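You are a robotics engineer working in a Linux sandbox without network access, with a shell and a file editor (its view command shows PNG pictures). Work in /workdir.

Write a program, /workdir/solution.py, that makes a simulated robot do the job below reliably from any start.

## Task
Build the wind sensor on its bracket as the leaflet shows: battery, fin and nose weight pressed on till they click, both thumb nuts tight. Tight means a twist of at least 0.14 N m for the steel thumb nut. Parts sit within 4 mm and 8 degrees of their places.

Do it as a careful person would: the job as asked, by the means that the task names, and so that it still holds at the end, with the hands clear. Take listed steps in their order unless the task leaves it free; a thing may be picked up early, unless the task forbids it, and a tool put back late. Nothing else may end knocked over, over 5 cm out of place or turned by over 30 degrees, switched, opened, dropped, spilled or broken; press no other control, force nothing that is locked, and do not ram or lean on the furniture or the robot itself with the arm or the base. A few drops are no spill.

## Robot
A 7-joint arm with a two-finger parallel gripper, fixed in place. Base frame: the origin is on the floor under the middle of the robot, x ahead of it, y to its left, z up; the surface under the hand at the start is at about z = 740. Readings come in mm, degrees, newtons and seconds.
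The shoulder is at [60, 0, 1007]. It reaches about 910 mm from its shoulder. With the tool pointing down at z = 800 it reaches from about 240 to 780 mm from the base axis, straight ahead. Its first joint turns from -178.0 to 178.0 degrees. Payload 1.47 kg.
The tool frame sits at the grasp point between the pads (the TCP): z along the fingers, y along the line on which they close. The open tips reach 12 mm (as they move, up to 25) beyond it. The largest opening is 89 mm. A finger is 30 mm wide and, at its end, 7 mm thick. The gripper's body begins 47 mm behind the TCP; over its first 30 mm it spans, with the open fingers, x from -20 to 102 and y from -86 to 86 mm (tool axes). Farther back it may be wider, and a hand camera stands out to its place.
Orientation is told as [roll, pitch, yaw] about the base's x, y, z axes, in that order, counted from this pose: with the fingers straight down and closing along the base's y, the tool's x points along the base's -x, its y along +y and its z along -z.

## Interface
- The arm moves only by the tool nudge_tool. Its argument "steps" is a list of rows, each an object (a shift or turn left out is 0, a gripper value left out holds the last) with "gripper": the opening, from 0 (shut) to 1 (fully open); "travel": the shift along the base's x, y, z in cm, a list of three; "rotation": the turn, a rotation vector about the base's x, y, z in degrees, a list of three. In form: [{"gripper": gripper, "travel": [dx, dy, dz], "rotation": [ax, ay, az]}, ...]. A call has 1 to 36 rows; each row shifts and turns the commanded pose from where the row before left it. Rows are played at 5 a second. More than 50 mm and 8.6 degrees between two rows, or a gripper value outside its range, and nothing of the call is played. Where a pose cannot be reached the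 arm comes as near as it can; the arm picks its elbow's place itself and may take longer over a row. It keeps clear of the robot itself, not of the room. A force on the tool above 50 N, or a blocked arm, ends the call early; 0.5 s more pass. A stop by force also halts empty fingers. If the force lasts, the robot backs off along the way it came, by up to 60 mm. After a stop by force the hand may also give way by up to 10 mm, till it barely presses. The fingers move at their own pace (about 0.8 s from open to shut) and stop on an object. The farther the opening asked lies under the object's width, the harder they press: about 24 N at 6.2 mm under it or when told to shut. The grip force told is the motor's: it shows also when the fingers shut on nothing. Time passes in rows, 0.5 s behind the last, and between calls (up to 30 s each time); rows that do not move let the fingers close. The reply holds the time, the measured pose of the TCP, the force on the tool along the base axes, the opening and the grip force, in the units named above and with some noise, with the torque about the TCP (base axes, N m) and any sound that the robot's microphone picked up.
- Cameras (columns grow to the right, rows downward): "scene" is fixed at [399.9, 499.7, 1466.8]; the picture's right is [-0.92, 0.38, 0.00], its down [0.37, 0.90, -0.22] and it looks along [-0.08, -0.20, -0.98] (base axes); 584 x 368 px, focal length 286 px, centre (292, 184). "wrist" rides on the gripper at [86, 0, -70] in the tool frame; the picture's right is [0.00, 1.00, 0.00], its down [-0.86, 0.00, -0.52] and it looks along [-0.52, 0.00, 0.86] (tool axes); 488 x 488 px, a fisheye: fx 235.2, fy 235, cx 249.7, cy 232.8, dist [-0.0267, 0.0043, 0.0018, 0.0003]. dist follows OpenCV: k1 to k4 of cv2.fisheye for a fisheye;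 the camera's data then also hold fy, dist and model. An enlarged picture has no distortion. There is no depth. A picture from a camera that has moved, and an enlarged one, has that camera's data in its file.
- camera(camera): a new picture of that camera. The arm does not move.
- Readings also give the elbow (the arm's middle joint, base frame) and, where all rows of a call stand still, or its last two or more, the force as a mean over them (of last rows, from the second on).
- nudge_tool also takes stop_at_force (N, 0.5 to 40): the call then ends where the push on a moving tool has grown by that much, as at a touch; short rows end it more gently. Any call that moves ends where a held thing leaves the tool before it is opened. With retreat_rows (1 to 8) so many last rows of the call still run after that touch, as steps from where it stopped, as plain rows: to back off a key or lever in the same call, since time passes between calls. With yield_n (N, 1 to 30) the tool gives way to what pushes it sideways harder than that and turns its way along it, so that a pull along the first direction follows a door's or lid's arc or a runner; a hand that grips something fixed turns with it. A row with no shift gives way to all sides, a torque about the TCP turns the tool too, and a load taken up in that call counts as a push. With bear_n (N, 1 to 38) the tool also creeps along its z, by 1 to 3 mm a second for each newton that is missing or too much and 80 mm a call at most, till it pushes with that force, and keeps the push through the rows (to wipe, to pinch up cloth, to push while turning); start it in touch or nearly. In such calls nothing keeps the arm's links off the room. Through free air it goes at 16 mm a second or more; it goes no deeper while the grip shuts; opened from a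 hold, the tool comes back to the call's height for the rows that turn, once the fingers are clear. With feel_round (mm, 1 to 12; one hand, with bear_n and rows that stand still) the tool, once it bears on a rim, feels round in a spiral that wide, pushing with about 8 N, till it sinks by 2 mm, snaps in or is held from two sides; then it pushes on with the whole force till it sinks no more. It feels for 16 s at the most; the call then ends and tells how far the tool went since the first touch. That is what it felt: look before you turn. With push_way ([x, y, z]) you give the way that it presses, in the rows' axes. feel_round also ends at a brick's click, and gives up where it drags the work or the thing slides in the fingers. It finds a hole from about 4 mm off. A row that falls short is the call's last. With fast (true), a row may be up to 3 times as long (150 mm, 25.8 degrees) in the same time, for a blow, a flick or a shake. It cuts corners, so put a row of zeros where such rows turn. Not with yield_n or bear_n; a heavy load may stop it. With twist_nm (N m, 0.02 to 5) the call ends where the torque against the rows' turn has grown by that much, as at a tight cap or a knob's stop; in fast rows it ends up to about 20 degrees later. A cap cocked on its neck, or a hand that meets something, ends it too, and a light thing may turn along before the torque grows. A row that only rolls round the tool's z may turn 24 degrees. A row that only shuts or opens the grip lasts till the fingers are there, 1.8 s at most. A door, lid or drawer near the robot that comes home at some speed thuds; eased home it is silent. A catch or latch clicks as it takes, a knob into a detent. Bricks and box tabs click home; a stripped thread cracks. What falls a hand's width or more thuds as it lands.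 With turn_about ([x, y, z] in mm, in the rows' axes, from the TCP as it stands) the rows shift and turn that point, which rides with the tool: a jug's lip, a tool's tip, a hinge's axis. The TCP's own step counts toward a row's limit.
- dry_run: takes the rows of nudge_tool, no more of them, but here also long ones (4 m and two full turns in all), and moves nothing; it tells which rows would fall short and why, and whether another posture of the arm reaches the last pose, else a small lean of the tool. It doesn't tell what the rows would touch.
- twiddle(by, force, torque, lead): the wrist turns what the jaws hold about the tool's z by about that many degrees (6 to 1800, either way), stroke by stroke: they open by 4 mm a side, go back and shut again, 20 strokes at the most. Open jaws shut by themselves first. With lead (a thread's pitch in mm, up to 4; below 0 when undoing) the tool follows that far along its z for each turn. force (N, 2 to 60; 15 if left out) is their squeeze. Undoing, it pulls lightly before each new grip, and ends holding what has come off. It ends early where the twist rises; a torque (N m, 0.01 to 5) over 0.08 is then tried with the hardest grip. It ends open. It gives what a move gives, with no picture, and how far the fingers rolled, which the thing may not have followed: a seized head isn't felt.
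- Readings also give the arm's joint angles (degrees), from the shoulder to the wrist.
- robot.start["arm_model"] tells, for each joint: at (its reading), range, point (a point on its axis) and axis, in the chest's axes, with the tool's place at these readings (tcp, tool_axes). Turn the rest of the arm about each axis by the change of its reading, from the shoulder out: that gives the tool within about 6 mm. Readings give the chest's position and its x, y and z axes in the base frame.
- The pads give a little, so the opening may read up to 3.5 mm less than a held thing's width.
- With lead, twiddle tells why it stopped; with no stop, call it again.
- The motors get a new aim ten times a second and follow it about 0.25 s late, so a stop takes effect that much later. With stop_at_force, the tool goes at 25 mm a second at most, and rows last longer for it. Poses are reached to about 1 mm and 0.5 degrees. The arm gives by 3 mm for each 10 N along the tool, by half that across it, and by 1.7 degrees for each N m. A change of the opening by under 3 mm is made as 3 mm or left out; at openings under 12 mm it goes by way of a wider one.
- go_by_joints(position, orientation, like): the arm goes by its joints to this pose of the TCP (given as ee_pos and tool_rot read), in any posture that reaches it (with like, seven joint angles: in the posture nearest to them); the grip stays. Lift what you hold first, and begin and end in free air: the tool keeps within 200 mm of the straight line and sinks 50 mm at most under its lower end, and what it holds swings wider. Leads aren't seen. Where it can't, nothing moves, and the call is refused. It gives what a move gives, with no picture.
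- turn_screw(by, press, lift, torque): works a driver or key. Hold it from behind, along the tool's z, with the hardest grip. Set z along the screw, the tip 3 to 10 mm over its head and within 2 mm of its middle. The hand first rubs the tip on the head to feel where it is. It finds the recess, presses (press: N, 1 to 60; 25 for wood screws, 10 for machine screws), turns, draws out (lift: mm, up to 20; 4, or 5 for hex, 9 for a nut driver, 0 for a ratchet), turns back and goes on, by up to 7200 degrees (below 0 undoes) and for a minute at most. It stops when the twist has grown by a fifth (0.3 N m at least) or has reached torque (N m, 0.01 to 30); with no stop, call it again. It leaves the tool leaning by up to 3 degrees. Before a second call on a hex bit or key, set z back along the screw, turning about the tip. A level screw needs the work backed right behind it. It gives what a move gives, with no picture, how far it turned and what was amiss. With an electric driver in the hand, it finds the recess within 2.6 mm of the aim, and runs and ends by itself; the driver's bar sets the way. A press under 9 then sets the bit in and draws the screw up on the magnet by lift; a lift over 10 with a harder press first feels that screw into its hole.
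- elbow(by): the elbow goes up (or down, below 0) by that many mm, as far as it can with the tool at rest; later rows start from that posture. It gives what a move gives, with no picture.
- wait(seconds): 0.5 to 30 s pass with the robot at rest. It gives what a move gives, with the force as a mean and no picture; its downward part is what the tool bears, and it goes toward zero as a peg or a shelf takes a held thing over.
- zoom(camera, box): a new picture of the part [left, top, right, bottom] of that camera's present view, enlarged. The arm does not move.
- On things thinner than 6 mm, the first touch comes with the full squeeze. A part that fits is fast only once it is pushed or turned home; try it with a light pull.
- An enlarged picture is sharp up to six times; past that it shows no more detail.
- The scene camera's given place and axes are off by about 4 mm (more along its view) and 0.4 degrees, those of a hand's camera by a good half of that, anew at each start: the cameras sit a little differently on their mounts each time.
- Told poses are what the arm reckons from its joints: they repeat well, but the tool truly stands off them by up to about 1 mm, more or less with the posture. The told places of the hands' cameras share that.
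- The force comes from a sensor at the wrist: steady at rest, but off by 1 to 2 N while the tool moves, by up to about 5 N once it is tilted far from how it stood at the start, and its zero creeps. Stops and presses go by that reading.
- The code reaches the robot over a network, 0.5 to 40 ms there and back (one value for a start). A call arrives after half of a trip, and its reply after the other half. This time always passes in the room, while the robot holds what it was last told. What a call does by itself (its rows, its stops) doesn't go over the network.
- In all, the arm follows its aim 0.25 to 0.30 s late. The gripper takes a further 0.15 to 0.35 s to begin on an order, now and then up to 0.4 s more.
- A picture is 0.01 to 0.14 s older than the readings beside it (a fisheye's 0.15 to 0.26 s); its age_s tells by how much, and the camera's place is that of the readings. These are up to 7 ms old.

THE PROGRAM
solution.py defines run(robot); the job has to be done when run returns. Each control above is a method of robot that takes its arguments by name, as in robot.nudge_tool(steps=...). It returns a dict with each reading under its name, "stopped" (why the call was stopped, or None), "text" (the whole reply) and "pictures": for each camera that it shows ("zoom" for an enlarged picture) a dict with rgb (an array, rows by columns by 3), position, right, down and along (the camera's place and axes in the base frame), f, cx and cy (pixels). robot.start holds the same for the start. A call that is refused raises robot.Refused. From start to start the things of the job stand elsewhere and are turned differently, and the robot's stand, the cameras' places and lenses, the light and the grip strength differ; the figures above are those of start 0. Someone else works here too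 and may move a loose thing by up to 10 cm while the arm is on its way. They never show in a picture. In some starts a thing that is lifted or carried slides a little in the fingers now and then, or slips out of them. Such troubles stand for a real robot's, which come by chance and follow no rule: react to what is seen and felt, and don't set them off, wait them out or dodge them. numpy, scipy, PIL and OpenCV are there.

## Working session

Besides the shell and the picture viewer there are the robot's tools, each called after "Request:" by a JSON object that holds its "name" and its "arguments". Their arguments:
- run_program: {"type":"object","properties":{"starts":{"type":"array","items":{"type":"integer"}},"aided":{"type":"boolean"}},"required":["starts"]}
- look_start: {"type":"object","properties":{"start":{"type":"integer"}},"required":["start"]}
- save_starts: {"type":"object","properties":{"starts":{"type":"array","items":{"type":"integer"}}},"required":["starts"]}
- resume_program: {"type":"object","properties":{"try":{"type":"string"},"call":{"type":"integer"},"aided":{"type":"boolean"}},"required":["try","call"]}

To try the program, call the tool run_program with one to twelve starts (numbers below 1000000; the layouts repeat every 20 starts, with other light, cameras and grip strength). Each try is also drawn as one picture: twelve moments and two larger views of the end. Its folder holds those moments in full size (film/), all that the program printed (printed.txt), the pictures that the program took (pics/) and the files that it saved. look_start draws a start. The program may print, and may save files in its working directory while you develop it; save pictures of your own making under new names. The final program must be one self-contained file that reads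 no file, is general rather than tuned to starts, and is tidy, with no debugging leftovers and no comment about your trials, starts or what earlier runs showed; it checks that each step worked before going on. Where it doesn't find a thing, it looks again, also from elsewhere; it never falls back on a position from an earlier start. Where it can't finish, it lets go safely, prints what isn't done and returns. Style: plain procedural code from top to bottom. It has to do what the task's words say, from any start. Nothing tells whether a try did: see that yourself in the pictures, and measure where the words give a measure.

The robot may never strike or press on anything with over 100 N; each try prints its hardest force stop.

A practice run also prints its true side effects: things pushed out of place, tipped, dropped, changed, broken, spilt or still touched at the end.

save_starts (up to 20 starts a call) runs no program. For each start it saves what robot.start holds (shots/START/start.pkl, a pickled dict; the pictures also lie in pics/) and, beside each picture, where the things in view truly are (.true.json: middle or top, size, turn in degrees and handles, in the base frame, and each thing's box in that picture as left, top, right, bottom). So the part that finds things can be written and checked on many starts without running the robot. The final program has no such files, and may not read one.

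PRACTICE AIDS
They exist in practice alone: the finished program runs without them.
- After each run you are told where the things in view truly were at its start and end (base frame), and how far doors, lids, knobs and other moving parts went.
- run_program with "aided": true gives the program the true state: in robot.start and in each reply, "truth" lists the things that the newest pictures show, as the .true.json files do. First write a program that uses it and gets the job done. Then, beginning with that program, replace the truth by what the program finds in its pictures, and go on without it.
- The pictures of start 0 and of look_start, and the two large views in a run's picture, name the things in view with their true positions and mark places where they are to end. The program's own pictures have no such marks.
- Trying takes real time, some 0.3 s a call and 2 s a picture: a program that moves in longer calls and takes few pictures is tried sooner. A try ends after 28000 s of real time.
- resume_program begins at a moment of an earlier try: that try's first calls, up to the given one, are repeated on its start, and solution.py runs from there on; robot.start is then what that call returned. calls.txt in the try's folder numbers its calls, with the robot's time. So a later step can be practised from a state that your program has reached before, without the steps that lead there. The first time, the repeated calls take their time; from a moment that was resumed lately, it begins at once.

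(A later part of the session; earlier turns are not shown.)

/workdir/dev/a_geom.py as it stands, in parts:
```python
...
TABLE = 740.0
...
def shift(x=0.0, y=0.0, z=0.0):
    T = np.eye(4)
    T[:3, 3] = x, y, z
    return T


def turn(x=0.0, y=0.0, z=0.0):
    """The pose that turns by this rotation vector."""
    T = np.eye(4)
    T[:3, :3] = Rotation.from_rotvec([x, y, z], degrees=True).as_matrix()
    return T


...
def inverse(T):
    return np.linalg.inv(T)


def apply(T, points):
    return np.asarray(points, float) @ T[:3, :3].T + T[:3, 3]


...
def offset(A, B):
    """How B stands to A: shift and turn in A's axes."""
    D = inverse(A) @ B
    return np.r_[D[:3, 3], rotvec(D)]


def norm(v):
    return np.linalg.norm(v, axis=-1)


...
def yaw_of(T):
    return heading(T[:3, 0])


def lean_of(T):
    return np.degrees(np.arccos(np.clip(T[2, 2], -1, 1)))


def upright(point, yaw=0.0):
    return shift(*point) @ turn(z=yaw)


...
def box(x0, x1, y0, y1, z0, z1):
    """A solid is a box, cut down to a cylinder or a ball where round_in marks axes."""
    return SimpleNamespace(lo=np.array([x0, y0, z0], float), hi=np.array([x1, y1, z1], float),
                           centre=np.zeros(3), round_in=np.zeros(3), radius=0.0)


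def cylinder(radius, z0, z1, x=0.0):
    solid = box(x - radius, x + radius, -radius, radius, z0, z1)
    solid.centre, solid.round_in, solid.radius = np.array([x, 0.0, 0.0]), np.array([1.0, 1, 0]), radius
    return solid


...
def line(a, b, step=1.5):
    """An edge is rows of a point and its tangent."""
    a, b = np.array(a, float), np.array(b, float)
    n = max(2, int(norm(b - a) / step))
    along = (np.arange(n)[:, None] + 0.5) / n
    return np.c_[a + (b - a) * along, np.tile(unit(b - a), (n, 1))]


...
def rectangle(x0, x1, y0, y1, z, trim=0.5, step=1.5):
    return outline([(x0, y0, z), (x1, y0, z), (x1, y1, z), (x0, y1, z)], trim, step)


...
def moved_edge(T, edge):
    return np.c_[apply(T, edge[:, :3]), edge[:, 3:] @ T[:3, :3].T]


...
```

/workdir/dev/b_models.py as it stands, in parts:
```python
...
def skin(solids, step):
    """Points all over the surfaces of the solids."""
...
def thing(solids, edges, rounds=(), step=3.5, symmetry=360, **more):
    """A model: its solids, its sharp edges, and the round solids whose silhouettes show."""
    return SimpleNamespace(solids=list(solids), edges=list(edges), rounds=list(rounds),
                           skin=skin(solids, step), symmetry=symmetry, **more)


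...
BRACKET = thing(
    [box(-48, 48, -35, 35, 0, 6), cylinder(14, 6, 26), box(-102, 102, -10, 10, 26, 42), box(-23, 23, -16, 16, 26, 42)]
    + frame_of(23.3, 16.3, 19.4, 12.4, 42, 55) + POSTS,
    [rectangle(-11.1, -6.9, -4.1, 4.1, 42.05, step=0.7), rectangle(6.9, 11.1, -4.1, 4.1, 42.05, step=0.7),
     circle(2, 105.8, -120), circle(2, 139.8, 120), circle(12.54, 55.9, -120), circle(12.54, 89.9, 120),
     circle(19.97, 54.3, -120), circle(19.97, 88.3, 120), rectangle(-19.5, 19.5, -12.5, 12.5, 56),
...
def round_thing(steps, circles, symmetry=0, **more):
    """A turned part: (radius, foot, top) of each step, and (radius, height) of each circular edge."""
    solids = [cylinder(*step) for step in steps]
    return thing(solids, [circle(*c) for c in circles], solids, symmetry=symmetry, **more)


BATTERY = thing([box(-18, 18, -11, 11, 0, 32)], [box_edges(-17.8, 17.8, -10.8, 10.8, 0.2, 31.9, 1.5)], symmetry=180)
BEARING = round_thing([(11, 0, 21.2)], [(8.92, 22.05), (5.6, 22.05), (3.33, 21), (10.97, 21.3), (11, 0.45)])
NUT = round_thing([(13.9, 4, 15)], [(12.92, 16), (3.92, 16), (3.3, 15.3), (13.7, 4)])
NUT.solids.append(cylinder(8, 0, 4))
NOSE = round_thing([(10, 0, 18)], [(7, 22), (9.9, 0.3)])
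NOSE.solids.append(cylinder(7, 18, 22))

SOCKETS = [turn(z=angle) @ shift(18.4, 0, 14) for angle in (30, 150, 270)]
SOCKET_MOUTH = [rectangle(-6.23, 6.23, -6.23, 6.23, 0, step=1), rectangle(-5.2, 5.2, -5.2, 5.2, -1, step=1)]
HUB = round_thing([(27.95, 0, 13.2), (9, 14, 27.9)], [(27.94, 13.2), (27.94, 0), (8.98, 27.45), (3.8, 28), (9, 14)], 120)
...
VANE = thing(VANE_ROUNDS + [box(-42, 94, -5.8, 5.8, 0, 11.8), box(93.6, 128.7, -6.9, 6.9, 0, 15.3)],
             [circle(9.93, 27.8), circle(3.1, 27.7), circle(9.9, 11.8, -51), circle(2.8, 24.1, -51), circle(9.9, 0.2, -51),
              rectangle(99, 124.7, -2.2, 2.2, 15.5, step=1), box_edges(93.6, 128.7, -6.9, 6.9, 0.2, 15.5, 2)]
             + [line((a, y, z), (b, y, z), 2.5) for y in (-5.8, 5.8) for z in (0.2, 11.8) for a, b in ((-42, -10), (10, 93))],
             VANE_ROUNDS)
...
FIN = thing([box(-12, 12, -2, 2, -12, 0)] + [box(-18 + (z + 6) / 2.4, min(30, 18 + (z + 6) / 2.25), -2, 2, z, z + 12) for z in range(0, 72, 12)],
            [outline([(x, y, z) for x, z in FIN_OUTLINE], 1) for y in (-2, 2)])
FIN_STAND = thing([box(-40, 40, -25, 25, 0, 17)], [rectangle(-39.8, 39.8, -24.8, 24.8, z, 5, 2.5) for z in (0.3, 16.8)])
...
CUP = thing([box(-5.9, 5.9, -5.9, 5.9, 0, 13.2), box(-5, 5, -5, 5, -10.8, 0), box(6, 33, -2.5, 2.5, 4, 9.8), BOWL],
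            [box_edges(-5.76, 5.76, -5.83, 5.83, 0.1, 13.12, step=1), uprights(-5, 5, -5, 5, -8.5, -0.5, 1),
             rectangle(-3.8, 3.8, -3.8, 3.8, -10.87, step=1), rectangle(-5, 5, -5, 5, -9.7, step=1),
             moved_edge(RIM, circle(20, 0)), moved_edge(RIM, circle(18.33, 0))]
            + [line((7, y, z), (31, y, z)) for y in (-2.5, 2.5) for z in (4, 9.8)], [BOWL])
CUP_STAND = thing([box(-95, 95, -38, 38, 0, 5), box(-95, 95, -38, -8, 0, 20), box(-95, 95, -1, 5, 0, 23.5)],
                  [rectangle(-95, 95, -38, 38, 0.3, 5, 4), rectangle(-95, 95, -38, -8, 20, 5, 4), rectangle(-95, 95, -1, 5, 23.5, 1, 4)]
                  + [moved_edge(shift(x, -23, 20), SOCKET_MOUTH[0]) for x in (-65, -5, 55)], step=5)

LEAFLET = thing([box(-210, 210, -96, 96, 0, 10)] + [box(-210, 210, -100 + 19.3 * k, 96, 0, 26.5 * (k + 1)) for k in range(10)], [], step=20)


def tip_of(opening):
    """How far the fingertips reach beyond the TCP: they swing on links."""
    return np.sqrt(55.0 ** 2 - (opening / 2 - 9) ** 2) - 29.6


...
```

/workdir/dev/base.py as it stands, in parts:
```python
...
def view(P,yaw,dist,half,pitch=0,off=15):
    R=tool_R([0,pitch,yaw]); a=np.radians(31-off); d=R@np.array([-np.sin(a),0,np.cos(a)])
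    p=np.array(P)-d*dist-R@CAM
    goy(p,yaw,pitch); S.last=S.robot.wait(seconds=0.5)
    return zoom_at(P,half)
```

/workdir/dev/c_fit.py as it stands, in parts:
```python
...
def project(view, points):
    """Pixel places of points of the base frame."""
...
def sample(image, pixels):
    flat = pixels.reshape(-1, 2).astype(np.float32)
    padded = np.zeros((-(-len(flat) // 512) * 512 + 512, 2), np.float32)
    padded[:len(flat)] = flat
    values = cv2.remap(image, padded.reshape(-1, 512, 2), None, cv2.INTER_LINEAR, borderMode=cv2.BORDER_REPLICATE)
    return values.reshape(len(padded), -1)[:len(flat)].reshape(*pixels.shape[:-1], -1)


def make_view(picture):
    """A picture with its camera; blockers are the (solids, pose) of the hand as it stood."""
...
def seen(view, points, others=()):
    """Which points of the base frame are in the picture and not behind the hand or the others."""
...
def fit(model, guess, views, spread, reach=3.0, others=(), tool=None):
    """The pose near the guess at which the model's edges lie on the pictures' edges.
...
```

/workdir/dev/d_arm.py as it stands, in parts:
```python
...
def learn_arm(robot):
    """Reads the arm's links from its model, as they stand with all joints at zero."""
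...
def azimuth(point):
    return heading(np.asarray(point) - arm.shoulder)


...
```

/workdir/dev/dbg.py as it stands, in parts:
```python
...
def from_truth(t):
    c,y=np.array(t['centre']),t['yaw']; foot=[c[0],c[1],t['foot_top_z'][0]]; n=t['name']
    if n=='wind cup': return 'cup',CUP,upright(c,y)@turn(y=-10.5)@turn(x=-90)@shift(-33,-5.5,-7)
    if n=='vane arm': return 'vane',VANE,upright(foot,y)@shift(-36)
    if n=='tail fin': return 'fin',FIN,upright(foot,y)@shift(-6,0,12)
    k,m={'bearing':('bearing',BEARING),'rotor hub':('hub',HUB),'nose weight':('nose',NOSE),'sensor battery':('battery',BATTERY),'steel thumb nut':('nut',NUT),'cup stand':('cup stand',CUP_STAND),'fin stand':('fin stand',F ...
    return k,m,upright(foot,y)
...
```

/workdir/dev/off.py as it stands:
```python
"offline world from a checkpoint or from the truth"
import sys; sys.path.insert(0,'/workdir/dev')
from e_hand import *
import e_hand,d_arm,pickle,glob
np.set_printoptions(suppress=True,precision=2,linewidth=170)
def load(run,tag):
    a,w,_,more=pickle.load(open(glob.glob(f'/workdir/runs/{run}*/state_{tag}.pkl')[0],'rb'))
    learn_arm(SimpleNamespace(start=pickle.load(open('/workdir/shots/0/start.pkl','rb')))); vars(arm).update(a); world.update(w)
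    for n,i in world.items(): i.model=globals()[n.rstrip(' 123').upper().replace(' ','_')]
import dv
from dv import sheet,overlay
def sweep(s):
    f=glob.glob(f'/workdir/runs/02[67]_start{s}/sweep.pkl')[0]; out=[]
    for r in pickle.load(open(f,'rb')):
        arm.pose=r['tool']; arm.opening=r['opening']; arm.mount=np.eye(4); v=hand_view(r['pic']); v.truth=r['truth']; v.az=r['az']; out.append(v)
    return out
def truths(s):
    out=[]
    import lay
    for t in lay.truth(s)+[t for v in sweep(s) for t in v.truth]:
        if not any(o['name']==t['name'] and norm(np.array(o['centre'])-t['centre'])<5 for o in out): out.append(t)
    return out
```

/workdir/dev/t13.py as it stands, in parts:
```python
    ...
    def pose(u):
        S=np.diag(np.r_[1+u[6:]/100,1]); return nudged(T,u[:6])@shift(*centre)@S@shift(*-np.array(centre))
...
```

View /workdir/pics/m2.png

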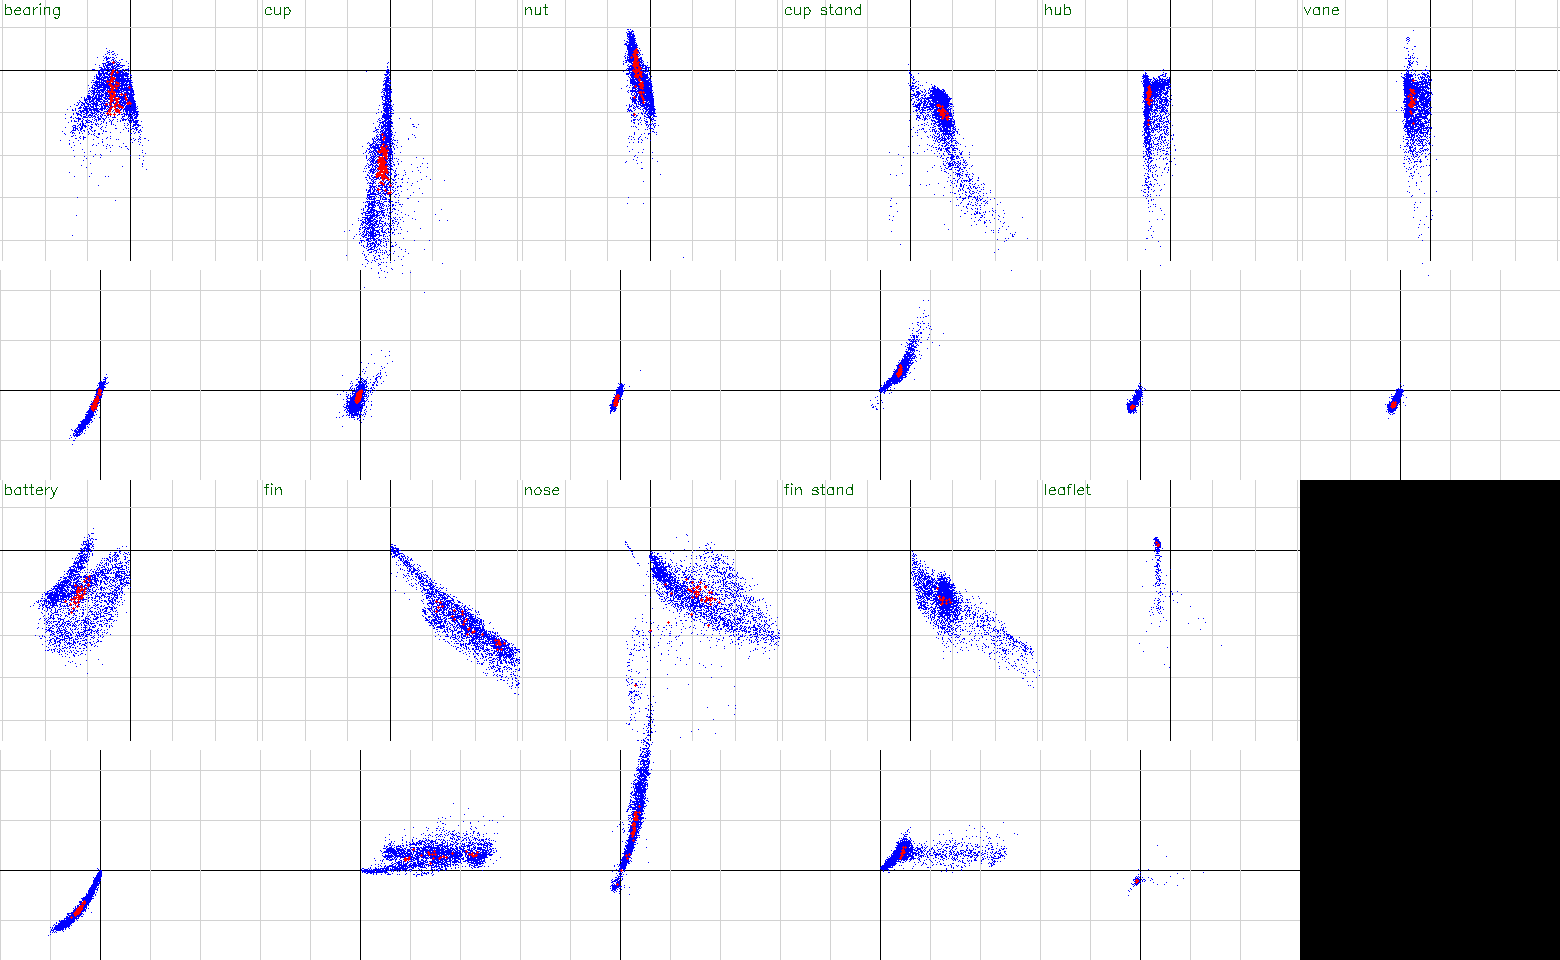

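```bash
cd /workdir/dev; python3 - <<'E'
s=open('b_models.py').read()
old=s[s.index('LEAFLET = thing'):s.index('def tip_of')]
new='''BOARD = shift(0, -96.5, 4.2) @ turn(x=60.2)
LEAFLET = thing([box(-210, 210, -96, 96, 0, 10)] + [box(-210, 210, -99 + 14.6 * k, 96, 0, 25.5 * (k + 1)) for k in range(10)],
                [moved_edge(BOARD, rectangle(-210.4, 210.4, 0, 293.6, 0, step=6))], step=20)


'''
s=s.replace(old,new)
old=s[s.index('NOSE = round_thing'):s.index('SOCKETS =')]
s=s.replace(old,'''NOSE = round_thing([(10, 0, 15.5)], [(8, 20.1), (10, 0.2)])
NOSE.solids.append(cylinder(7.5, 15.5, 21))

''')
open('b_models.py','w').write(s)
E
cat > f_find.py <<'E'
from e_hand import *
# ---------------------------------------------------------------- finding things

CELL = 2.0
# Ranges of lightness, warmth and redness, as logarithms of ratios to the table's colour.
SHADES = {"grey": [(-1.0, 9), (-0.8, -0.11), (-9, 9)], "black": [(-9, -0.8), (-0.6, 0.15), (-9, 9)],
          "white": [(-0.3, 9), (-0.35, -0.08), (-9, 9)], "blue": [(-9, 9), (-9, -0.33), (-9, 9)],
          "brass": [(-9, 9), (0.2, 9), (-9, -0.12)], "wood": [(-9, 9), (0.2, 9), (-0.3, 0.3)],
          "red": [(-9, 9), (0.3, 9), (0.25, 9)]}
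KINDS = {"leaflet": (LEAFLET, "white"), "bracket": (BRACKET, "grey black"), "cup stand": (CUP_STAND, "wood"),
         "fin stand": (FIN_STAND, "wood red"), "vane": (VANE, "grey"), "hub": (HUB, "grey"), "cup": (CUP, "black"),
         "battery": (BATTERY, "blue"), "nose": (NOSE, "brass"), "nut": (NUT, "white"), "bearing": (BEARING, "grey"),
         "fin": (FIN, "red")}


def largest_part(mask):
    labels, count = ndimage.label(mask)
    return labels == np.bincount(labels.ravel(), minlength=2)[1:].argmax() + 1


def table_map(view):
    """Lays a wide view flat on the table: its colours, where the top is bare and where something lies on it."""
    eye, steps = view.pose[:3, 3], np.arange(-480, 480, CELL)
    grid = np.stack(np.meshgrid(eye[0] + steps, eye[1] + steps, TABLE), -1)[:, :, 0]
    pixels = project(view, grid)
    logs = np.log(cv2.GaussianBlur(sample(view.rgb, pixels), (0, 0), 0.7) + 8)
    shown = ndimage.binary_erosion(seen(view, grid.reshape(-1, 3)).reshape(grid.shape[:2])
                                   & (norm(pixels - view.middle) < 1.1 * view.f), iterations=3)
    tone = logs @ np.array([[1 / 3, 1, 1], [1 / 3, 0, -2], [1 / 3, -1, 1]])
    light = tone[..., 0]
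    smooth = ndimage.maximum_filter(light, 7) - ndimage.minimum_filter(light, 7) < 0.16
    plain = largest_part(shown & smooth & (tone[..., 1] > 0.15) & (light > np.percentile(light, 90) - 0.6))
    if plain.sum() * CELL ** 2 < 30000:
        return None
    tone = tone - np.median(tone[plain], 0)
    like = (norm(tone[..., 1:]) < 0.12) & (abs(tone[..., 0] + 0.1) < 0.42)
    bare = largest_part(ndimage.binary_opening(shown & like))
    top = cv2.fillConvexPoly(np.zeros(bare.shape, np.uint8), cv2.convexHull(cv2.findNonZero(bare.astype(np.uint8))), 1)
    return SimpleNamespace(eye=eye, grid=grid, tone=tone, shown=shown, bare=bare, top=ndimage.binary_erosion(top, iterations=3))


def cells_of(chart, points):
    """Where points show on a table map, as its columns and rows."""
    ray = points - chart.eye
    return (ray[..., :2] * ((TABLE - chart.eye[2]) / ray[..., 2:].clip(max=-20)) + 480) / CELL


def covered(chart, items, margin):
    """The cells of a table map that these things hide."""
    mask = np.zeros(chart.bare.shape, np.uint8)
    for item in items:
        for solid in item.model.solids:
            cells = cells_of(chart, apply(item.pose, skin([solid], norm(solid.hi - solid.lo) / 6)))
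            cv2.fillConvexPoly(mask, cv2.convexHull(np.round(cells).astype(np.int32)), 1)
    return ndimage.distance_transform_edt(mask == 0) * CELL <= margin


def likeness(chart, shades):
    """How well each cell has one of the shades, from 0 to 1."""
    ranges = np.array([SHADES[shade] for shade in shades.split()])[:, None, None]
    inside_by = np.minimum(chart.tone - ranges[..., 0], ranges[..., 1] - chart.tone) / [0.4, 0.12, 0.15]
    return (inside_by.min(-1).max(0) + 0.5).clip(0, 1)


def best_spots(chart, probes, spots, yaws):
    """For each yaw, the best of the spots for a thing whose probes, pairs of points and a map, score high."""
    found = []
    for yaw in yaws:
        score = 0
        for points, values in probes:
            cells = cells_of(chart, spots[:, None] + apply(turn(z=yaw), points))
            cells = np.round(cells).astype(int).clip(0, len(values) - 1)
            score = score + values[cells[..., 1], cells[..., 0]].mean(1)
        found.append((score.max(), upright(spots[score.argmax()], yaw)))
    return sorted(found, key=lambda pair: -pair[0])


def coarse_poses(chart, kind, rest, free):
    """Poses, best first, in which a thing resting like this would cover free cells of its colour."""
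    model, shades = KINDS[kind]
    values = cv2.GaussianBlur(likeness(chart, shades) * free, (0, 0), 1.0)
    points = apply(rest, model.skin)
    size = np.ptp(points[:, :2], axis=0).max()
    stride = 1 + int(size / 80)
    probes = [(points[np.random.default_rng(0).permutation(len(points))[:90]], values)]
    if model is LEAFLET:
        probes = [(apply(BOARD, rectangle(-210 + k, 210 - k, k, 294 - k, 0, step=25)[:, :3]), cv2.GaussianBlur(v, (0, 0), 4))
                  for k, v in ((14, likeness(chart, shades) * chart.shown), (-14, 1.0 * chart.bare))]
    anchor = points[norm(points[:, :2] - points[:, :2].mean(0)).argmin()] * [1, 1, 0] if model is not LEAFLET else BOARD[:3, 3] * [1, 1, 0]
    probes = [(points - anchor, values) for points, values in probes]
    near = ndimage.maximum_filter(values, 9 + 2 * stride) > 0.45
    if model is LEAFLET:
        near &= ndimage.maximum_filter(chart.bare, 9)
    spots = chart.grid[::stride, ::stride][near[::stride, ::stride]]
    if not len(spots):
        return []
    period = model.symmetry if lean_of(rest) < 1 else 360
    yaws = np.arange(0, max(period, 1), np.clip(round(600 / size), 3, 15))
    return [(score, T @ shift(*-anchor) @ rest) for score, T in best_spots(chart, probes, spots, yaws)]
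E
cat > t23.py <<'E'
from off import *
from f_find import *
exec(open('dbg.py').read())
learn_arm(SimpleNamespace(start=pickle.load(open('/workdir/shots/0/start.pkl','rb'))))
ims=[]
for s in range(20):
    T=truths(s); lt=[t for t in T if t['name']=='leaflet']
    L=from_truth(lt[0])[2] if lt else None
    for v in sweep(s):
        m=table_map(v)
        if m is None: continue
        t=time.time(); c=coarse_poses(m,'leaflet',np.eye(4),m.shown&m.top)
        if c and c[0][0]>.3:
            P,sup=fit(LEAFLET,c[0][1],[v],(10,10,0,0,0,3),10)
            print(s,v.az,'%.2f'%c[0][0],offset(L,c[0][1])[[0,1,5]] if lt else c[0][1][:2,3],offset(L,P)[[0,1,5]] if lt else P[:2,3],'%.2f'%sup,'%.1fs'%(time.time()-t))
E
python3 t23.py
```

```text
0 85 0.86 [515.96 624.18] [514.59 624.91] 0.11 0.2s
0 50 1.00 [419.54 389.87] [414.68 385.22] 0.42 0.3s
0 15 0.94 [583.42 451.79] [585.99 460.09] 0.67 0.2s
0 -20 0.70 [604.67 218.35] [603.49 219.84] 0.28 0.1s
0 -55 0.98 [ 299.73 -453.25] [ 298.14 -455.24] 0.34 0.1s
1 85 0.71 [-321.65 -455.6   167.  ] [-327.8  -466.81  167.36] 0.58 0.1s
1 50 1.03 [-5.92  8.31 -1.  ] [ 2.39  5.66 -0.52] 0.67 0.2s
1 15 1.13 [ 3.13 -7.72  2.  ] [ -7.22 -16.95   2.67] 0.25 0.2s
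1 -20 1.04 [ 294.31   39.76 -115.  ] [ 291.39   41.17 -115.76] 0.09 0.2s
1 -55 0.94 [ 411.88 -246.04  158.  ] [ 407.93 -254.75  155.68] 0.31 0.1s
2 -55 0.80 [ 367.64 -287.11  -73.  ] [ 369.04 -286.64  -75.97] 0.08 0.1s
2 -20 0.93 [ 251.14 -119.9   -97.  ] [ 250.45 -115.56  -95.88] 0.18 0.2s
2 15 1.01 [12.32  7.23  2.  ] [ 8.48 13.11  1.93] 0.72 0.3s
2 50 1.02 [ -27.12 -193.33  173.  ] [ -21.98 -202.48  169.67] 0.39 0.2s
2 85 0.65 [-436.77 -420.58  152.  ] [-436.54 -420.15  152.57] 0.19 0.1s
3 85 0.79 [370.09 498.57] [365.33 498.33] 0.15 0.1s
3 50 0.96 [454.42 390.88] [456.02 385.54] 0.32 0.2s
3 15 0.94 [713.04 233.39] [712.08 232.98] 0.09 0.3s
3 -20 0.84 [640.81  -8.79] [639.9   -9.34] 0.20 0.1s
3 -55 1.00 [ 315.41 -449.72] [ 315.98 -453.56] 0.25 0.1s
4 -55 0.91 [ 191.28 -191.21 -179.  ] [ 191.25 -186.09 -179.6 ] 0.35 0.2s
4 -20 1.00 [ 6.64 -0.02  1.  ] [1.24 3.51 1.29] 0.41 0.3s
4 15 0.96 [ -30.32 -175.05  163.  ] [ -30.06 -174.13  164.3 ] 0.18 0.2s
4 50 0.78 [-216.1  -192.95 -176.  ] [-215.99 -191.78 -177.5 ] 0.32 0.1s
5 -55 0.42 [ 785.38 -313.38] [ 788.17 -315.63] 0.08 0.1s
5 -20 0.81 [660.88  -3.51] [662.56   0.26] 0.11 0.1s
5 15 0.91 [567.14 210.8 ] [564.53 210.14] 0.32 0.2s
5 50 0.90 [551.46 355.7 ] [546.84 354.64] 0.26 0.2s
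5 85 0.75 [306.07 552.  ] [308.68 557.09] 0.11 0.1s
6 -55 0.83 [ 606.75 -347.09] [ 606.97 -344.45] 0.12 0.1s
6 -20 0.91 [750.1  -28.67] [750.86 -24.42] 0.24 0.2s
6 15 1.00 [763.03 101.13] [772.78 102.69] 0.16 0.2s
6 50 0.90 [598.14 325.22] [591.32 323.8 ] 0.07 0.2s
7 -55 0.71 [538.35 -64.12] [538.   -61.97] 0.20 0.1s
7 -20 0.78 [593.84 -74.29] [582.05 -82.28] 0.22 0.1s
7 15 0.95 [599.12 173.9 ] [602.54 175.85] 0.18 0.3s
7 50 0.96 [566.75 413.64] [561.49 411.68] 0.15 0.3s
7 85 0.78 [322.   461.79] [323.24 460.84] 0.20 0.1s
8 85 0.82 [289.16 508.  ] [290.8 510.9] 0.29 0.1s
8 50 0.99 [437.28 405.67] [431.51 402.22] 0.27 0.3s
8 15 0.93 [587.56 195.43] [587.82 195.68] 0.05 0.3s
8 -20 0.85 [766.31  25.81] [768.24  24.73] 0.15 0.1s
9 85 0.66 [577.02 612.78] [576.5  613.21] 0.02 0.1s
9 50 1.02 [764.37 441.59] [766.99 441.6 ] 0.74 0.3s
9 15 0.99 [676.69 190.28] [673.25 187.78] 0.22 0.3s
9 -20 0.84 [727.64 119.45] [726.2  121.83] 0.15 0.1s
9 -55 0.69 [538.51 -38.89] [549.93 -35.63] 0.21 0.1s
10 85 0.73 [346.36 517.01] [348.28 519.24] 0.16 0.1s
10 50 0.95 [482.83 349.32] [480.03 350.3 ] 0.51 0.2s
10 15 0.98 [752.03 190.89] [760.16 192.21] 0.15 0.3s
10 -20 0.85 [653.96 -20.09] [654.78 -19.28] 0.15 0.1s
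11 85 0.97 [-4.86  3.13 -1.  ] [-3.03  5.56 -0.41] 0.77 0.3s
11 50 1.00 [  17.74 -188.5  -178.  ] [  16.25 -192.74 -177.06] 0.37 0.2s
11 15 0.78 [ 142.58 -522.5   173.  ] [ 142.82 -518.1   174.12] 0.12 0.1s
11 -20 0.96 [  275.81 -1095.93  -106.  ] [  273.61 -1098.26  -105.61] 0.32 0.1s
11 -55 1.03 [   93.94 -1249.6   -154.  ] [   90.49 -1252.05  -154.34] 0.43 0.1s
12 -55 0.91 [ 906.   -302.88] [ 907.31 -303.45] 0.41 0.2s
12 -20 1.01 [ 735.84 -153.93] [ 733.25 -153.81] 0.46 0.2s
12 15 1.02 [787.09 -16.34] [791.07 -12.73] 0.24 0.2s
12 50 0.60 [621.71  28.75] [620.65  26.73] 0.19 0.1s
13 -55 0.95 [ 262.61 -464.15] [ 260.31 -466.79] 0.34 0.1s
13 -20 0.79 [ 689.9  -118.19] [ 689.05 -118.47] 0.15 0.1s
13 15 0.95 [611.6  185.29] [613.42 186.42] 0.14 0.2s
13 50 0.97 [457.45 339.37] [454.91 336.42] 0.22 0.2s
13 85 0.81 [308.98 458.19] [306.44 457.93] 0.06 0.1s
14 -20 0.76 [596.5   16.02] [588.9    8.92] 0.25 0.1s
14 15 0.91 [542.64 238.37] [539.95 235.45] 0.17 0.2s
14 50 0.97 [516.75 394.03] [517.51 394.26] 0.17 0.3s
14 85 0.84 [345.1  533.22] [348.63 525.97] 0.19 0.1s
15 -55 0.63 [584.08  -6.78] [584.71  -5.69] 0.20 0.1s
15 -20 0.85 [632.36 -39.55] [637.17 -36.54] 0.14 0.1s
15 15 0.98 [648.19 115.9 ] [652.32 112.9 ] 0.22 0.3s
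15 50 0.97 [557.37 457.01] [557.   456.87] 0.16 0.3s
15 85 0.76 [440.13 403.98] [432.69 404.57] 0.16 0.1s
16 -55 0.70 [593.96 -40.04] [588.76 -37.76] 0.25 0.1s
16 -20 0.77 [677.64  91.65] [689.53  93.79] 0.04 0.1s
16 15 0.92 [523.15 203.23] [523.01 202.88] 0.12 0.2s
16 50 1.01 [565.01 419.06] [567.34 419.86] 0.05 0.3s
16 85 0.84 [253.98 528.71] [253.98 528.36] 0.23 0.2s
17 85 0.68 [591.54 520.44] [591.46 520.58] 0.01 0.1s
17 50 1.05 [823.35 354.24] [827.55 355.58] 0.60 0.3s
17 15 1.00 [690.91 161.94] [689.13 166.64] 0.11 0.3s
17 -20 0.87 [723.98 -42.76] [726.54 -42.46] 0.18 0.2s
17 -55 0.67 [551.57 -39.82] [550.58 -37.11] 0.21 0.1s
18 -55 0.98 [ 9.68  2.03 -1.  ] [ 9.53  3.85 -1.33] 0.26 0.2s
18 -20 0.98 [ -80.66 -190.29  140.  ] [ -78.63 -187.92  139.46] 0.09 0.3s
18 15 0.96 [-229.58 -118.11  101.  ] [-224.82 -117.28  100.07] 0.18 0.2s
18 50 0.80 [-273.39 -201.98  173.  ] [-271.38 -195.86  171.37] 0.20 0.1s
19 -55 0.99 [  18.41 -189.37 -176.  ] [  19.82 -186.45 -176.96] 0.35 0.2s
19 -20 1.05 [-2.9   0.87  1.  ] [-0.94  9.04 -0.09] 0.49 0.3s
19 15 0.93 [-198.36 -131.57 -176.  ] [-198.36 -127.69 -179.94] 0.46 0.2s
19 50 0.82 [-205.37 -190.9  -179.  ] [-203.99 -190.62  179.82] 0.26 0.1s
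```

```bash
cd /workdir/dev; python3 - <<'E'
s=open('f_find.py').read()
s=s[:s.index('def best_spots')]+'''def best_spots(chart, probes, spots, yaws):
    """For each yaw, the best of the spots for a thing whose probes, pairs of points and a map, should all score high."""
    found = []
    for yaw in yaws:
        score = 1
        for points, values in probes:
            cells = cells_of(chart, spots[:, None] + apply(turn(z=yaw), points))
            cells = np.round(cells).astype(int).clip(0, len(values) - 1)
            score = score * values[cells[..., 1], cells[..., 0]].mean(1)
        found.append((score.max(), upright(spots[score.argmax()], yaw)))
    return sorted(found, key=lambda pair: -pair[0])


def leaflet_pose(chart):
    """The leaflet is light along its foot and sides, and has bare table next to them."""
    foot = shift(*BOARD[:3, 3] * [1, 1, 0])
    probes = []
    for k, values in ((9, likeness(chart, "white") * chart.shown * ~chart.bare), (-9, 1.0 * chart.bare)):
        for edge in ([line((-200, k, 0), (200, k, 0), 20)], [line((x, 10, 0), (x, 100, 0), 9) for x in (k - 210, 210 - k)]):
            probes.append((apply(inverse(foot) @ BOARD, np.vstack(edge)[:, :3]), cv2.GaussianBlur(values, (0, 0), 3.5)))
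    border = ndimage.maximum_filter(probes[0][1], 9) * ndimage.maximum_filter(chart.bare, 9) > 0.3
    if not border[::3, ::3].any():
        return 0.0, None
    _, T = best_spots(chart, probes, chart.grid[::3, ::3][border[::3, ::3]], range(0, 360, 2))[0]
    score, T = best_spots(chart, probes, chart.grid[norm(chart.grid - T[:3, 3]) < 25], yaw_of(T) + np.arange(-3, 3.1, 0.5))[0]
    return score, T @ inverse(foot)


def coarse_poses(chart, kind, rest, free):
    """Poses, best first, in which a thing resting like this would cover free cells of its colour."""
    model, shades = KINDS[kind]
    values = cv2.GaussianBlur(likeness(chart, shades) * free, (0, 0), 1.2)
    points = apply(rest, model.skin)
    middle = np.r_[np.median(points[:, :2], 0), 0]
    size = np.ptp(points[:, :2], axis=0).max()
    stride = 1 + int(size / 100)
    spots = chart.grid[::stride, ::stride][ndimage.maximum_filter(values, 9)[::stride, ::stride] > 0.45]
    if not len(spots):
        return []
    probes = [(np.random.default_rng(0).permutation(points)[:90] - middle, values)]
    yaws = np.arange(0, max(model.symmetry if lean_of(rest) < 1 else 360, 1), np.clip(round(600 / size), 3, 15))
    return [(score, T @ shift(*-middle) @ rest) for score, T in best_spots(chart, probes, spots, yaws)]
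'''
open('f_find.py','w').write(s)
E
cat > t23.py <<'E'
from off import *
from f_find import *
exec(open('dbg.py').read())
learn_arm(SimpleNamespace(start=pickle.load(open('/workdir/shots/0/start.pkl','rb'))))
ims=[]; R={}
for s in range(20):
    o=[]
    for v in sweep(s):
        m=table_map(v)
        if m is None: continue
        t=time.time(); sc,T=leaflet_pose(m)
        if sc>.02: o.append((sc,v.az,T))
    o.sort(key=lambda x:-x[0]); R[s]=o[0][2]
    lt=[t for t in truths(s) if t['name']=='leaflet']; L=from_truth(lt[0])[2] if lt else o[0][2]
    print(s,'T' if lt else ' ',' | '.join('%d %.2f %s'%(az,sc,np.round(offset(L,T)[[0,1,5]]).astype(int)) for sc,az,T in o),'%.1f'%(time.time()-t))
pickle.dump(R,open('leaf.pkl','wb'))
E
python3 t23.py
```

```text
0   50 0.37 [0 0 0] | 15 0.18 [-3 -2  1] 0.1
1 T 15 0.41 [1 2 0] | 50 0.21 [-9  4  0] | -20 0.15 [ 1 -2  1] | -55 0.03 [ 765 -267 -118] 0.2
2 T 15 0.52 [2 5 0] | 50 0.26 [-6  8  0] | -20 0.16 [6 3 0] 0.0
3   15 0.18 [0 0 0] | 50 0.12 [-2  4  1] | -20 0.02 [ 176 -190  155] 0.1
4 T -20 0.39 [0 3 0] | 15 0.17 [-6  5  0] | -55 0.14 [ 6 -1 -2] | 50 0.03 [-86  10   4] 0.0
5   50 0.10 [0 0 0] | 15 0.08 [ -13 -194  178] 0.1
6   15 0.32 [0 0 0] | -20 0.09 [22  1 -1] | 50 0.06 [-2  0  0] | -55 0.02 [ 754 -262 -106] 0.0
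7   15 0.12 [0 0 0] | 50 0.08 [ -92 -160  125] 0.1
8   50 0.15 [0 0 0] | 15 0.05 [-130    2    0] 0.0
9   50 0.35 [0 0 0] | 15 0.33 [-1 -4  1] | -20 0.02 [250 -24 -27] 0.0
10   15 0.09 [0 0 0] | 50 0.09 [-258 -178   83] 0.5
11 T 85 0.49 [0 6 0] | 50 0.20 [ 4  8 -1] 0.1
12   -20 0.38 [0 0 0] | -55 0.09 [  -2 -194  180] | 15 0.07 [-29   2   2] 0.0
13   50 0.24 [0 0 0] | 15 0.21 [-5 -7  0] 0.2
14   50 0.15 [0 0 0] | 15 0.10 [-3 -4  1] 0.3
15   50 0.21 [0 0 0] | 15 0.16 [-2 -1 -2] 0.2
16   50 0.34 [0 0 0] | 15 0.27 [-2  1  1] | 85 0.02 [-182 -308  120] | -20 0.02 [ 636 -330 -125] 0.3
17   15 0.29 [0 0 0] | 50 0.10 [-5  2  0] | -20 0.08 [-5 -4  4] 0.1
18 T -20 0.42 [-3  1 -1] | -55 0.19 [ 4 -1  0] | 15 0.11 [ -21 -107  -85] | 50 0.03 [-629  -91 -178] 0.1
19 T -20 0.45 [3 3 0] | -55 0.20 [6 1 0] | 15 0.12 [-8  5  0] | 50 0.05 [-579 -177 -172] | 85 0.02 [-576 -400 -178] 0.1
```

```bash
cd /workdir/dev; python3 - <<'E'
s=open('f_find.py').read()
s=s.replace('''(9, likeness(chart, "white") * chart.shown * ~chart.bare)''','''(9, 1.0 * (chart.shown & ~chart.bare & (chart.tone[..., 0] > -0.4) & (chart.tone[..., 1] < 0)))''')
s=s.replace("range(0, 360, 2))[0]","azimuth(chart.eye) - 90 + np.arange(-80, 81, 2))[0]")
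s=s.replace("(x, 100, 0), 9)","(x, 70, 0), 6)")
s=s.replace("np.arange(-480, 480, CELL)","np.arange(-SPAN, SPAN, CELL)").replace("+ 480) / CELL","+ SPAN) / CELL").replace("CELL = 2.0","CELL, SPAN = 2.0, 560")
open('f_find.py','w').write(s)
s=open('t23.py').read()
s=s.replace("for v in sweep(s):","sv=make_view(pickle.load(open(f'/workdir/shots/{s}/start.pkl','rb'))['pictures']['scene']); sv.az=999\n    for v in sweep(s)+[sv]:")
open('t23.py','w').write(s)
E
python3 t23.py
```

```text
0   50 0.62 [0 0 0] | 999 0.51 [1 4 0] | 15 0.39 [-4 -3  0] | 85 0.07 [ 4 -1 -2] | -55 0.02 [ 159 -937  -27] | -20 0.02 [ 238 -386 -143] 0.3
1 T 50 0.51 [-4  4  0] | 15 0.45 [1 1 1] | -20 0.21 [ 5 -2  0] | -55 0.05 [380 -63 -18] | 85 0.05 [-219    3    1] 0.1
2 T 50 0.65 [-2  7  0] | 15 0.58 [1 5 0] | -20 0.24 [8 0 0] | -55 0.04 [86  3 -4] 0.1
3   50 0.31 [0 0 0] | 15 0.29 [ 6 -5 -2] | -20 0.14 [ 9 -5 -3] | 999 0.06 [-367 -511   95] 0.2
4 T -20 0.53 [0 3 0] | 15 0.43 [-4  8  0] | -55 0.29 [ 5 -1  0] | 50 0.07 [-24  10   3] 0.1
5   50 0.39 [0 0 0] | 15 0.22 [-2 -2 -2] | 999 0.06 [2 6 1] 0.2
6   15 0.61 [0 0 0] | 50 0.44 [1 2 0] | -20 0.18 [11  1 -1] | -55 0.03 [ 755 -248  -99] 0.1
7   50 0.19 [0 0 0] | 15 0.17 [10 -3 -2] | -20 0.13 [ 8 -6 -3] | 999 0.06 [-225 -251   93] 0.2
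8   50 0.32 [0 0 0] | 15 0.19 [-4  2 -1] | 85 0.04 [-363 -275    8] | -20 0.02 [236  -8 -40] 0.0
9   50 0.57 [0 0 0] | 15 0.50 [ 1 -4 -1] | 999 0.28 [ 3  4 -2] | -20 0.05 [212 -12  -5] | 85 0.04 [  27 -217  -29] 0.2
10   50 0.11 [0 0 0] | 15 0.11 [ -6  -7 -33] | -20 0.04 [ 146 -236  -89] 0.1
11 T 85 0.57 [0 6 0] | 50 0.38 [-1  8  1] | 999 0.13 [-23   5 -12] | -20 0.02 [ 108 -906  -35] 0.2
12   -55 0.60 [0 0 0] | -20 0.59 [0 1 0] | 999 0.27 [10  5  0] | 15 0.14 [-23   1  -1] | 85 0.04 [-729 -469  170] | 50 0.03 [-816 -208  100] 0.2
13   50 0.60 [0 0 0] | 15 0.57 [ 0 -6 -1] | 999 0.06 [ 2 -2  1] | 85 0.03 [-236   -7   15] | -20 0.02 [ 593 -434 -138] 0.2
14   50 0.57 [0 0 0] | 15 0.29 [ 1 -2 -2] | 85 0.07 [  9 -17  -7] | 999 0.05 [-382  225    0] 0.2
15   15 0.62 [0 0 0] | 50 0.55 [ 0 -1  0] | 999 0.27 [-9 -5  1] | -20 0.07 [ 269 -254  -96] | 85 0.03 [  34 -304    2] 0.2
16   15 0.62 [0 0 0] | 50 0.58 [-2  0 -1] | 85 0.08 [-1 -1 -2] | 999 0.07 [-217 -290  105] | -20 0.04 [ 220 -374   -3] | -55 0.02 [ 599 -552 -144] 0.2
17   15 0.51 [0 0 0] | -20 0.26 [ 2  4 -1] | 50 0.23 [-6  2  2] | 999 0.16 [-8 10  2] | 85 0.02 [-571  253   39] 0.3
18 T -55 0.69 [ 1  1 -1] | -20 0.56 [-2  0  0] | 15 0.14 [-8 -3  0] | 85 0.05 [-708 -316  161] | 50 0.03 [-100   -9   -5] | 999 0.03 [ 230 -261 -101] 0.1
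19 T -55 0.66 [ 7  1 -1] | -20 0.53 [3 3 0] | 15 0.21 [-4  5  0] | 999 0.12 [ 7 -6 -1] | 50 0.06 [-548    2  -10] | 85 0.04 [-595 -208    6] 0.2
```

```bash
cd /workdir/dev; python3 - <<'E'
s=open('f_find.py').read()
s=s.replace('''    yaws = np.arange(0, max''','''    around = np.mgrid[-size:size:40j, -size:size:40j, :1].reshape(3, -1).T * 0.6 + np.median(points, 0)
    gap = cdist(around[:, :2], points[:, :2]).min(1)
    probes.append((around[abs(gap - 18) < 6][::3] - middle, 1 - 0.6 * values))
    yaws = np.arange(0, max''').replace("np.mgrid[-size:size:40j, -size:size:40j, :1].reshape(3, -1).T * 0.6 +","np.mgrid[-1:1:40j, -1:1:40j, :1].reshape(3, -1).T * (size * 0.7 + 25) +")
open('f_find.py','w').write(s)
E
cat > t24.py <<'E'
from off import *
from f_find import *
exec(open('dbg.py').read())
learn_arm(SimpleNamespace(start=pickle.load(open('/workdir/shots/0/start.pkl','rb'))))
ims=[]; R={}
for s in range(20):
    o=[]
    for v in sweep(s):
        m=table_map(v)
        if m is None: continue
        t=time.time(); c=coarse_poses(m,'bracket',np.eye(4),m.shown&m.top)
        if c and c[0][0]>.3:
            f=[fit(BRACKET,c[0][1]@turn(z=a),[v],(6,6,0,0,0,3),6) for a in (0,180)]
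            T,sup=max(f,key=lambda x:x[1]); o.append((c[0][0],v.az,T,sup,min(x[1] for x in f)))
    o.sort(key=lambda x:-x[3]); R[s]=L=o[0][2]
    print(s,L[:2,3],round(yaw_of(L)),' | '.join('%d %.2f %.2f/%.2f %s'%(az,sc,sup,s2,np.round(offset(L,T)[[0,1,5]]).astype(int)) for sc,az,T,sup,s2 in o),'%.1f'%(time.time()-t))
pickle.dump(R,open('br.pkl','wb'))
E
python3 t24.py
```

```text
0 [529.98 347.69] -45 50 0.79 0.67/0.51 [0 0 0] | 85 0.75 0.42/0.34 [ 1  3 -1] | 15 0.80 0.38/0.34 [2 0 4] | -55 0.68 0.18/0.16 [  49 -690 -140] | -20 0.54 0.16/0.15 [ 57 -46  62] 1.3
1 [471.23 119.04] -90 15 0.80 0.62/0.43 [0 0 0] | 50 0.75 0.61/0.43 [-1  0  0] | -20 0.69 0.41/0.36 [-10  -1   2] | 85 0.48 0.30/0.28 [-85   0 -35] | -55 0.49 0.25/0.23 [ 84 274 132] 0.5
2 [573.42 219.84] -90 15 0.75 0.57/0.45 [0 0 0] | 50 0.80 0.50/0.33 [0 1 0] | 85 0.65 0.44/0.24 [-3  3  1] | -20 0.75 0.40/0.38 [14 -2  0] | -55 0.39 0.22/0.18 [192 270 -54] 0.7
3 [639.39 312.52] -45 50 0.82 0.68/0.45 [0 0 0] | 15 0.79 0.64/0.46 [ 1 -2  0] | -20 0.62 0.35/0.27 [ 11 -24   0] | 85 0.49 0.27/0.26 [-123    6  -24] | -55 0.32 0.19/0.14 [ 243 -208  137] 0.2
4 [ 525.1  -179.13] -90 15 0.75 0.57/0.46 [0 0 0] | -55 0.75 0.52/0.36 [ 3 -6  0] | -20 0.79 0.34/0.32 [ 15  -4 180] | 50 0.44 0.24/0.24 [-192  305 -105] 0.1
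5 [600.81 346.51] -45 50 0.81 0.76/0.52 [0 0 0] | 15 0.79 0.72/0.51 [-1  1  0] | 85 0.61 0.37/0.32 [-16  -4   0] | -20 0.50 0.20/0.19 [  34  -43 -136] 0.7
6 [620.05 174.29] -90 -20 0.77 0.57/0.35 [0 0 0] | 15 0.83 0.47/0.35 [ 3  2 -1] | 50 0.80 0.33/0.29 [-5 -1 -2] | 85 0.50 0.26/0.23 [-41 -39  -1] | -55 0.38 0.14/0.13 [455 -52 -86] 0.5
7 [601.1 207.9] -45 50 0.82 0.74/0.53 [0 0 0] | 15 0.83 0.71/0.48 [ 0 -1  0] | -20 0.81 0.60/0.39 [ 1 -2 -1] | 85 0.63 0.35/0.33 [ -27    2 -177] 0.7
8 [565.14 384.09] -45 50 0.80 0.65/0.48 [0 0 0] | 15 0.79 0.65/0.53 [-1  1  0] | 85 0.70 0.37/0.33 [-7  2 -1] | -20 0.41 0.22/0.20 [197 -54 177] 0.0
9 [636.03 170.37] -45 50 0.80 0.74/0.53 [0 0 0] | -20 0.77 0.57/0.40 [ 2 -9 -3] | 15 0.82 0.38/0.33 [  14    1 -179] | 85 0.54 0.28/0.27 [ -91   -7 -149] 0.1
10 [671.19 276.86] -45 50 0.80 0.79/0.51 [0 0 0] | 15 0.80 0.70/0.51 [-1  1  0] | -20 0.66 0.42/0.34 [  7 -17   0] | 85 0.44 0.21/0.18 [-484 -145 -176] | -55 0.38 0.15/0.15 [ 290 -140 -142] 0.2
11 [128.08 522.62] 0 50 0.73 0.59/0.39 [0 0 0] | 85 0.76 0.42/0.37 [ 19  -1 178] | 15 0.58 0.37/0.36 [  7   4 172] | -20 0.69 0.29/0.25 [  95 -521   90] | -55 0.71 0.23/0.22 [ -57 -690   -2] 1.3
12 [ 621.64 -228.6 ] -90 15 0.75 0.70/0.50 [0 0 0] | -55 0.75 0.56/0.35 [ 2 -1 -1] | -20 0.77 0.55/0.39 [  16    1 -179] | 50 0.39 0.19/0.17 [-459   60  -62] 0.1
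13 [640.93 238.25] -45 50 0.82 0.66/0.47 [0 0 0] | -20 0.73 0.44/0.31 [ -2 -13  -3] | 15 0.81 0.32/0.29 [  10   -4 -178] | 85 0.48 0.25/0.21 [-28 -17 169] | -55 0.34 0.19/0.09 [ 369 -136   54] 0.7
14 [567.6  381.08] -45 50 0.81 0.63/0.48 [0 0 0] | 15 0.79 0.56/0.35 [ 0 -2 -1] | 85 0.68 0.27/0.24 [-40  -3  -2] | -20 0.38 0.22/0.16 [  35 -181 -176] 1.0
15 [602.58 276.9 ] -45 15 0.80 0.57/0.39 [0 0 0] | 50 0.78 0.37/0.30 [-1 -4  2] | 85 0.60 0.37/0.32 [-26  -5   1] | -20 0.67 0.36/0.30 [ -1 -11   6] 0.6
16 [461.3  348.71] -45 15 0.78 0.66/0.56 [0 0 0] | 50 0.77 0.65/0.48 [-1  1  0] | 85 0.79 0.42/0.38 [-2  2 -2] | -20 0.49 0.28/0.25 [  36  -40 -158] | -55 0.33 0.19/0.08 [ 299 -145  171] 1.2
17 [635.33 170.47] -45 50 0.79 0.74/0.53 [0 0 0] | -20 0.80 0.61/0.35 [0 0 0] | 85 0.50 0.42/0.38 [-24  -4   1] | 15 0.81 0.41/0.33 [  12    3 -179] | -55 0.36 0.19/0.15 [ 166 -115   19] 0.3
18 [ 570.38 -240.26] 89 -20 0.78 0.50/0.43 [0 0 0] | 15 0.76 0.49/0.41 [  23    2 -180] | -55 0.78 0.49/0.33 [  8   1 180] | 50 0.44 0.31/0.25 [ 208 -180 -123] 0.1
19 [ 521.99 -289.73] -91 -20 0.79 0.48/0.40 [0 0 0] | 50 0.44 0.35/0.23 [-254  270   55] | -55 0.78 0.35/0.30 [ 0 -2  0] | 15 0.72 0.35/0.30 [-30   0   1] 0.2
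```

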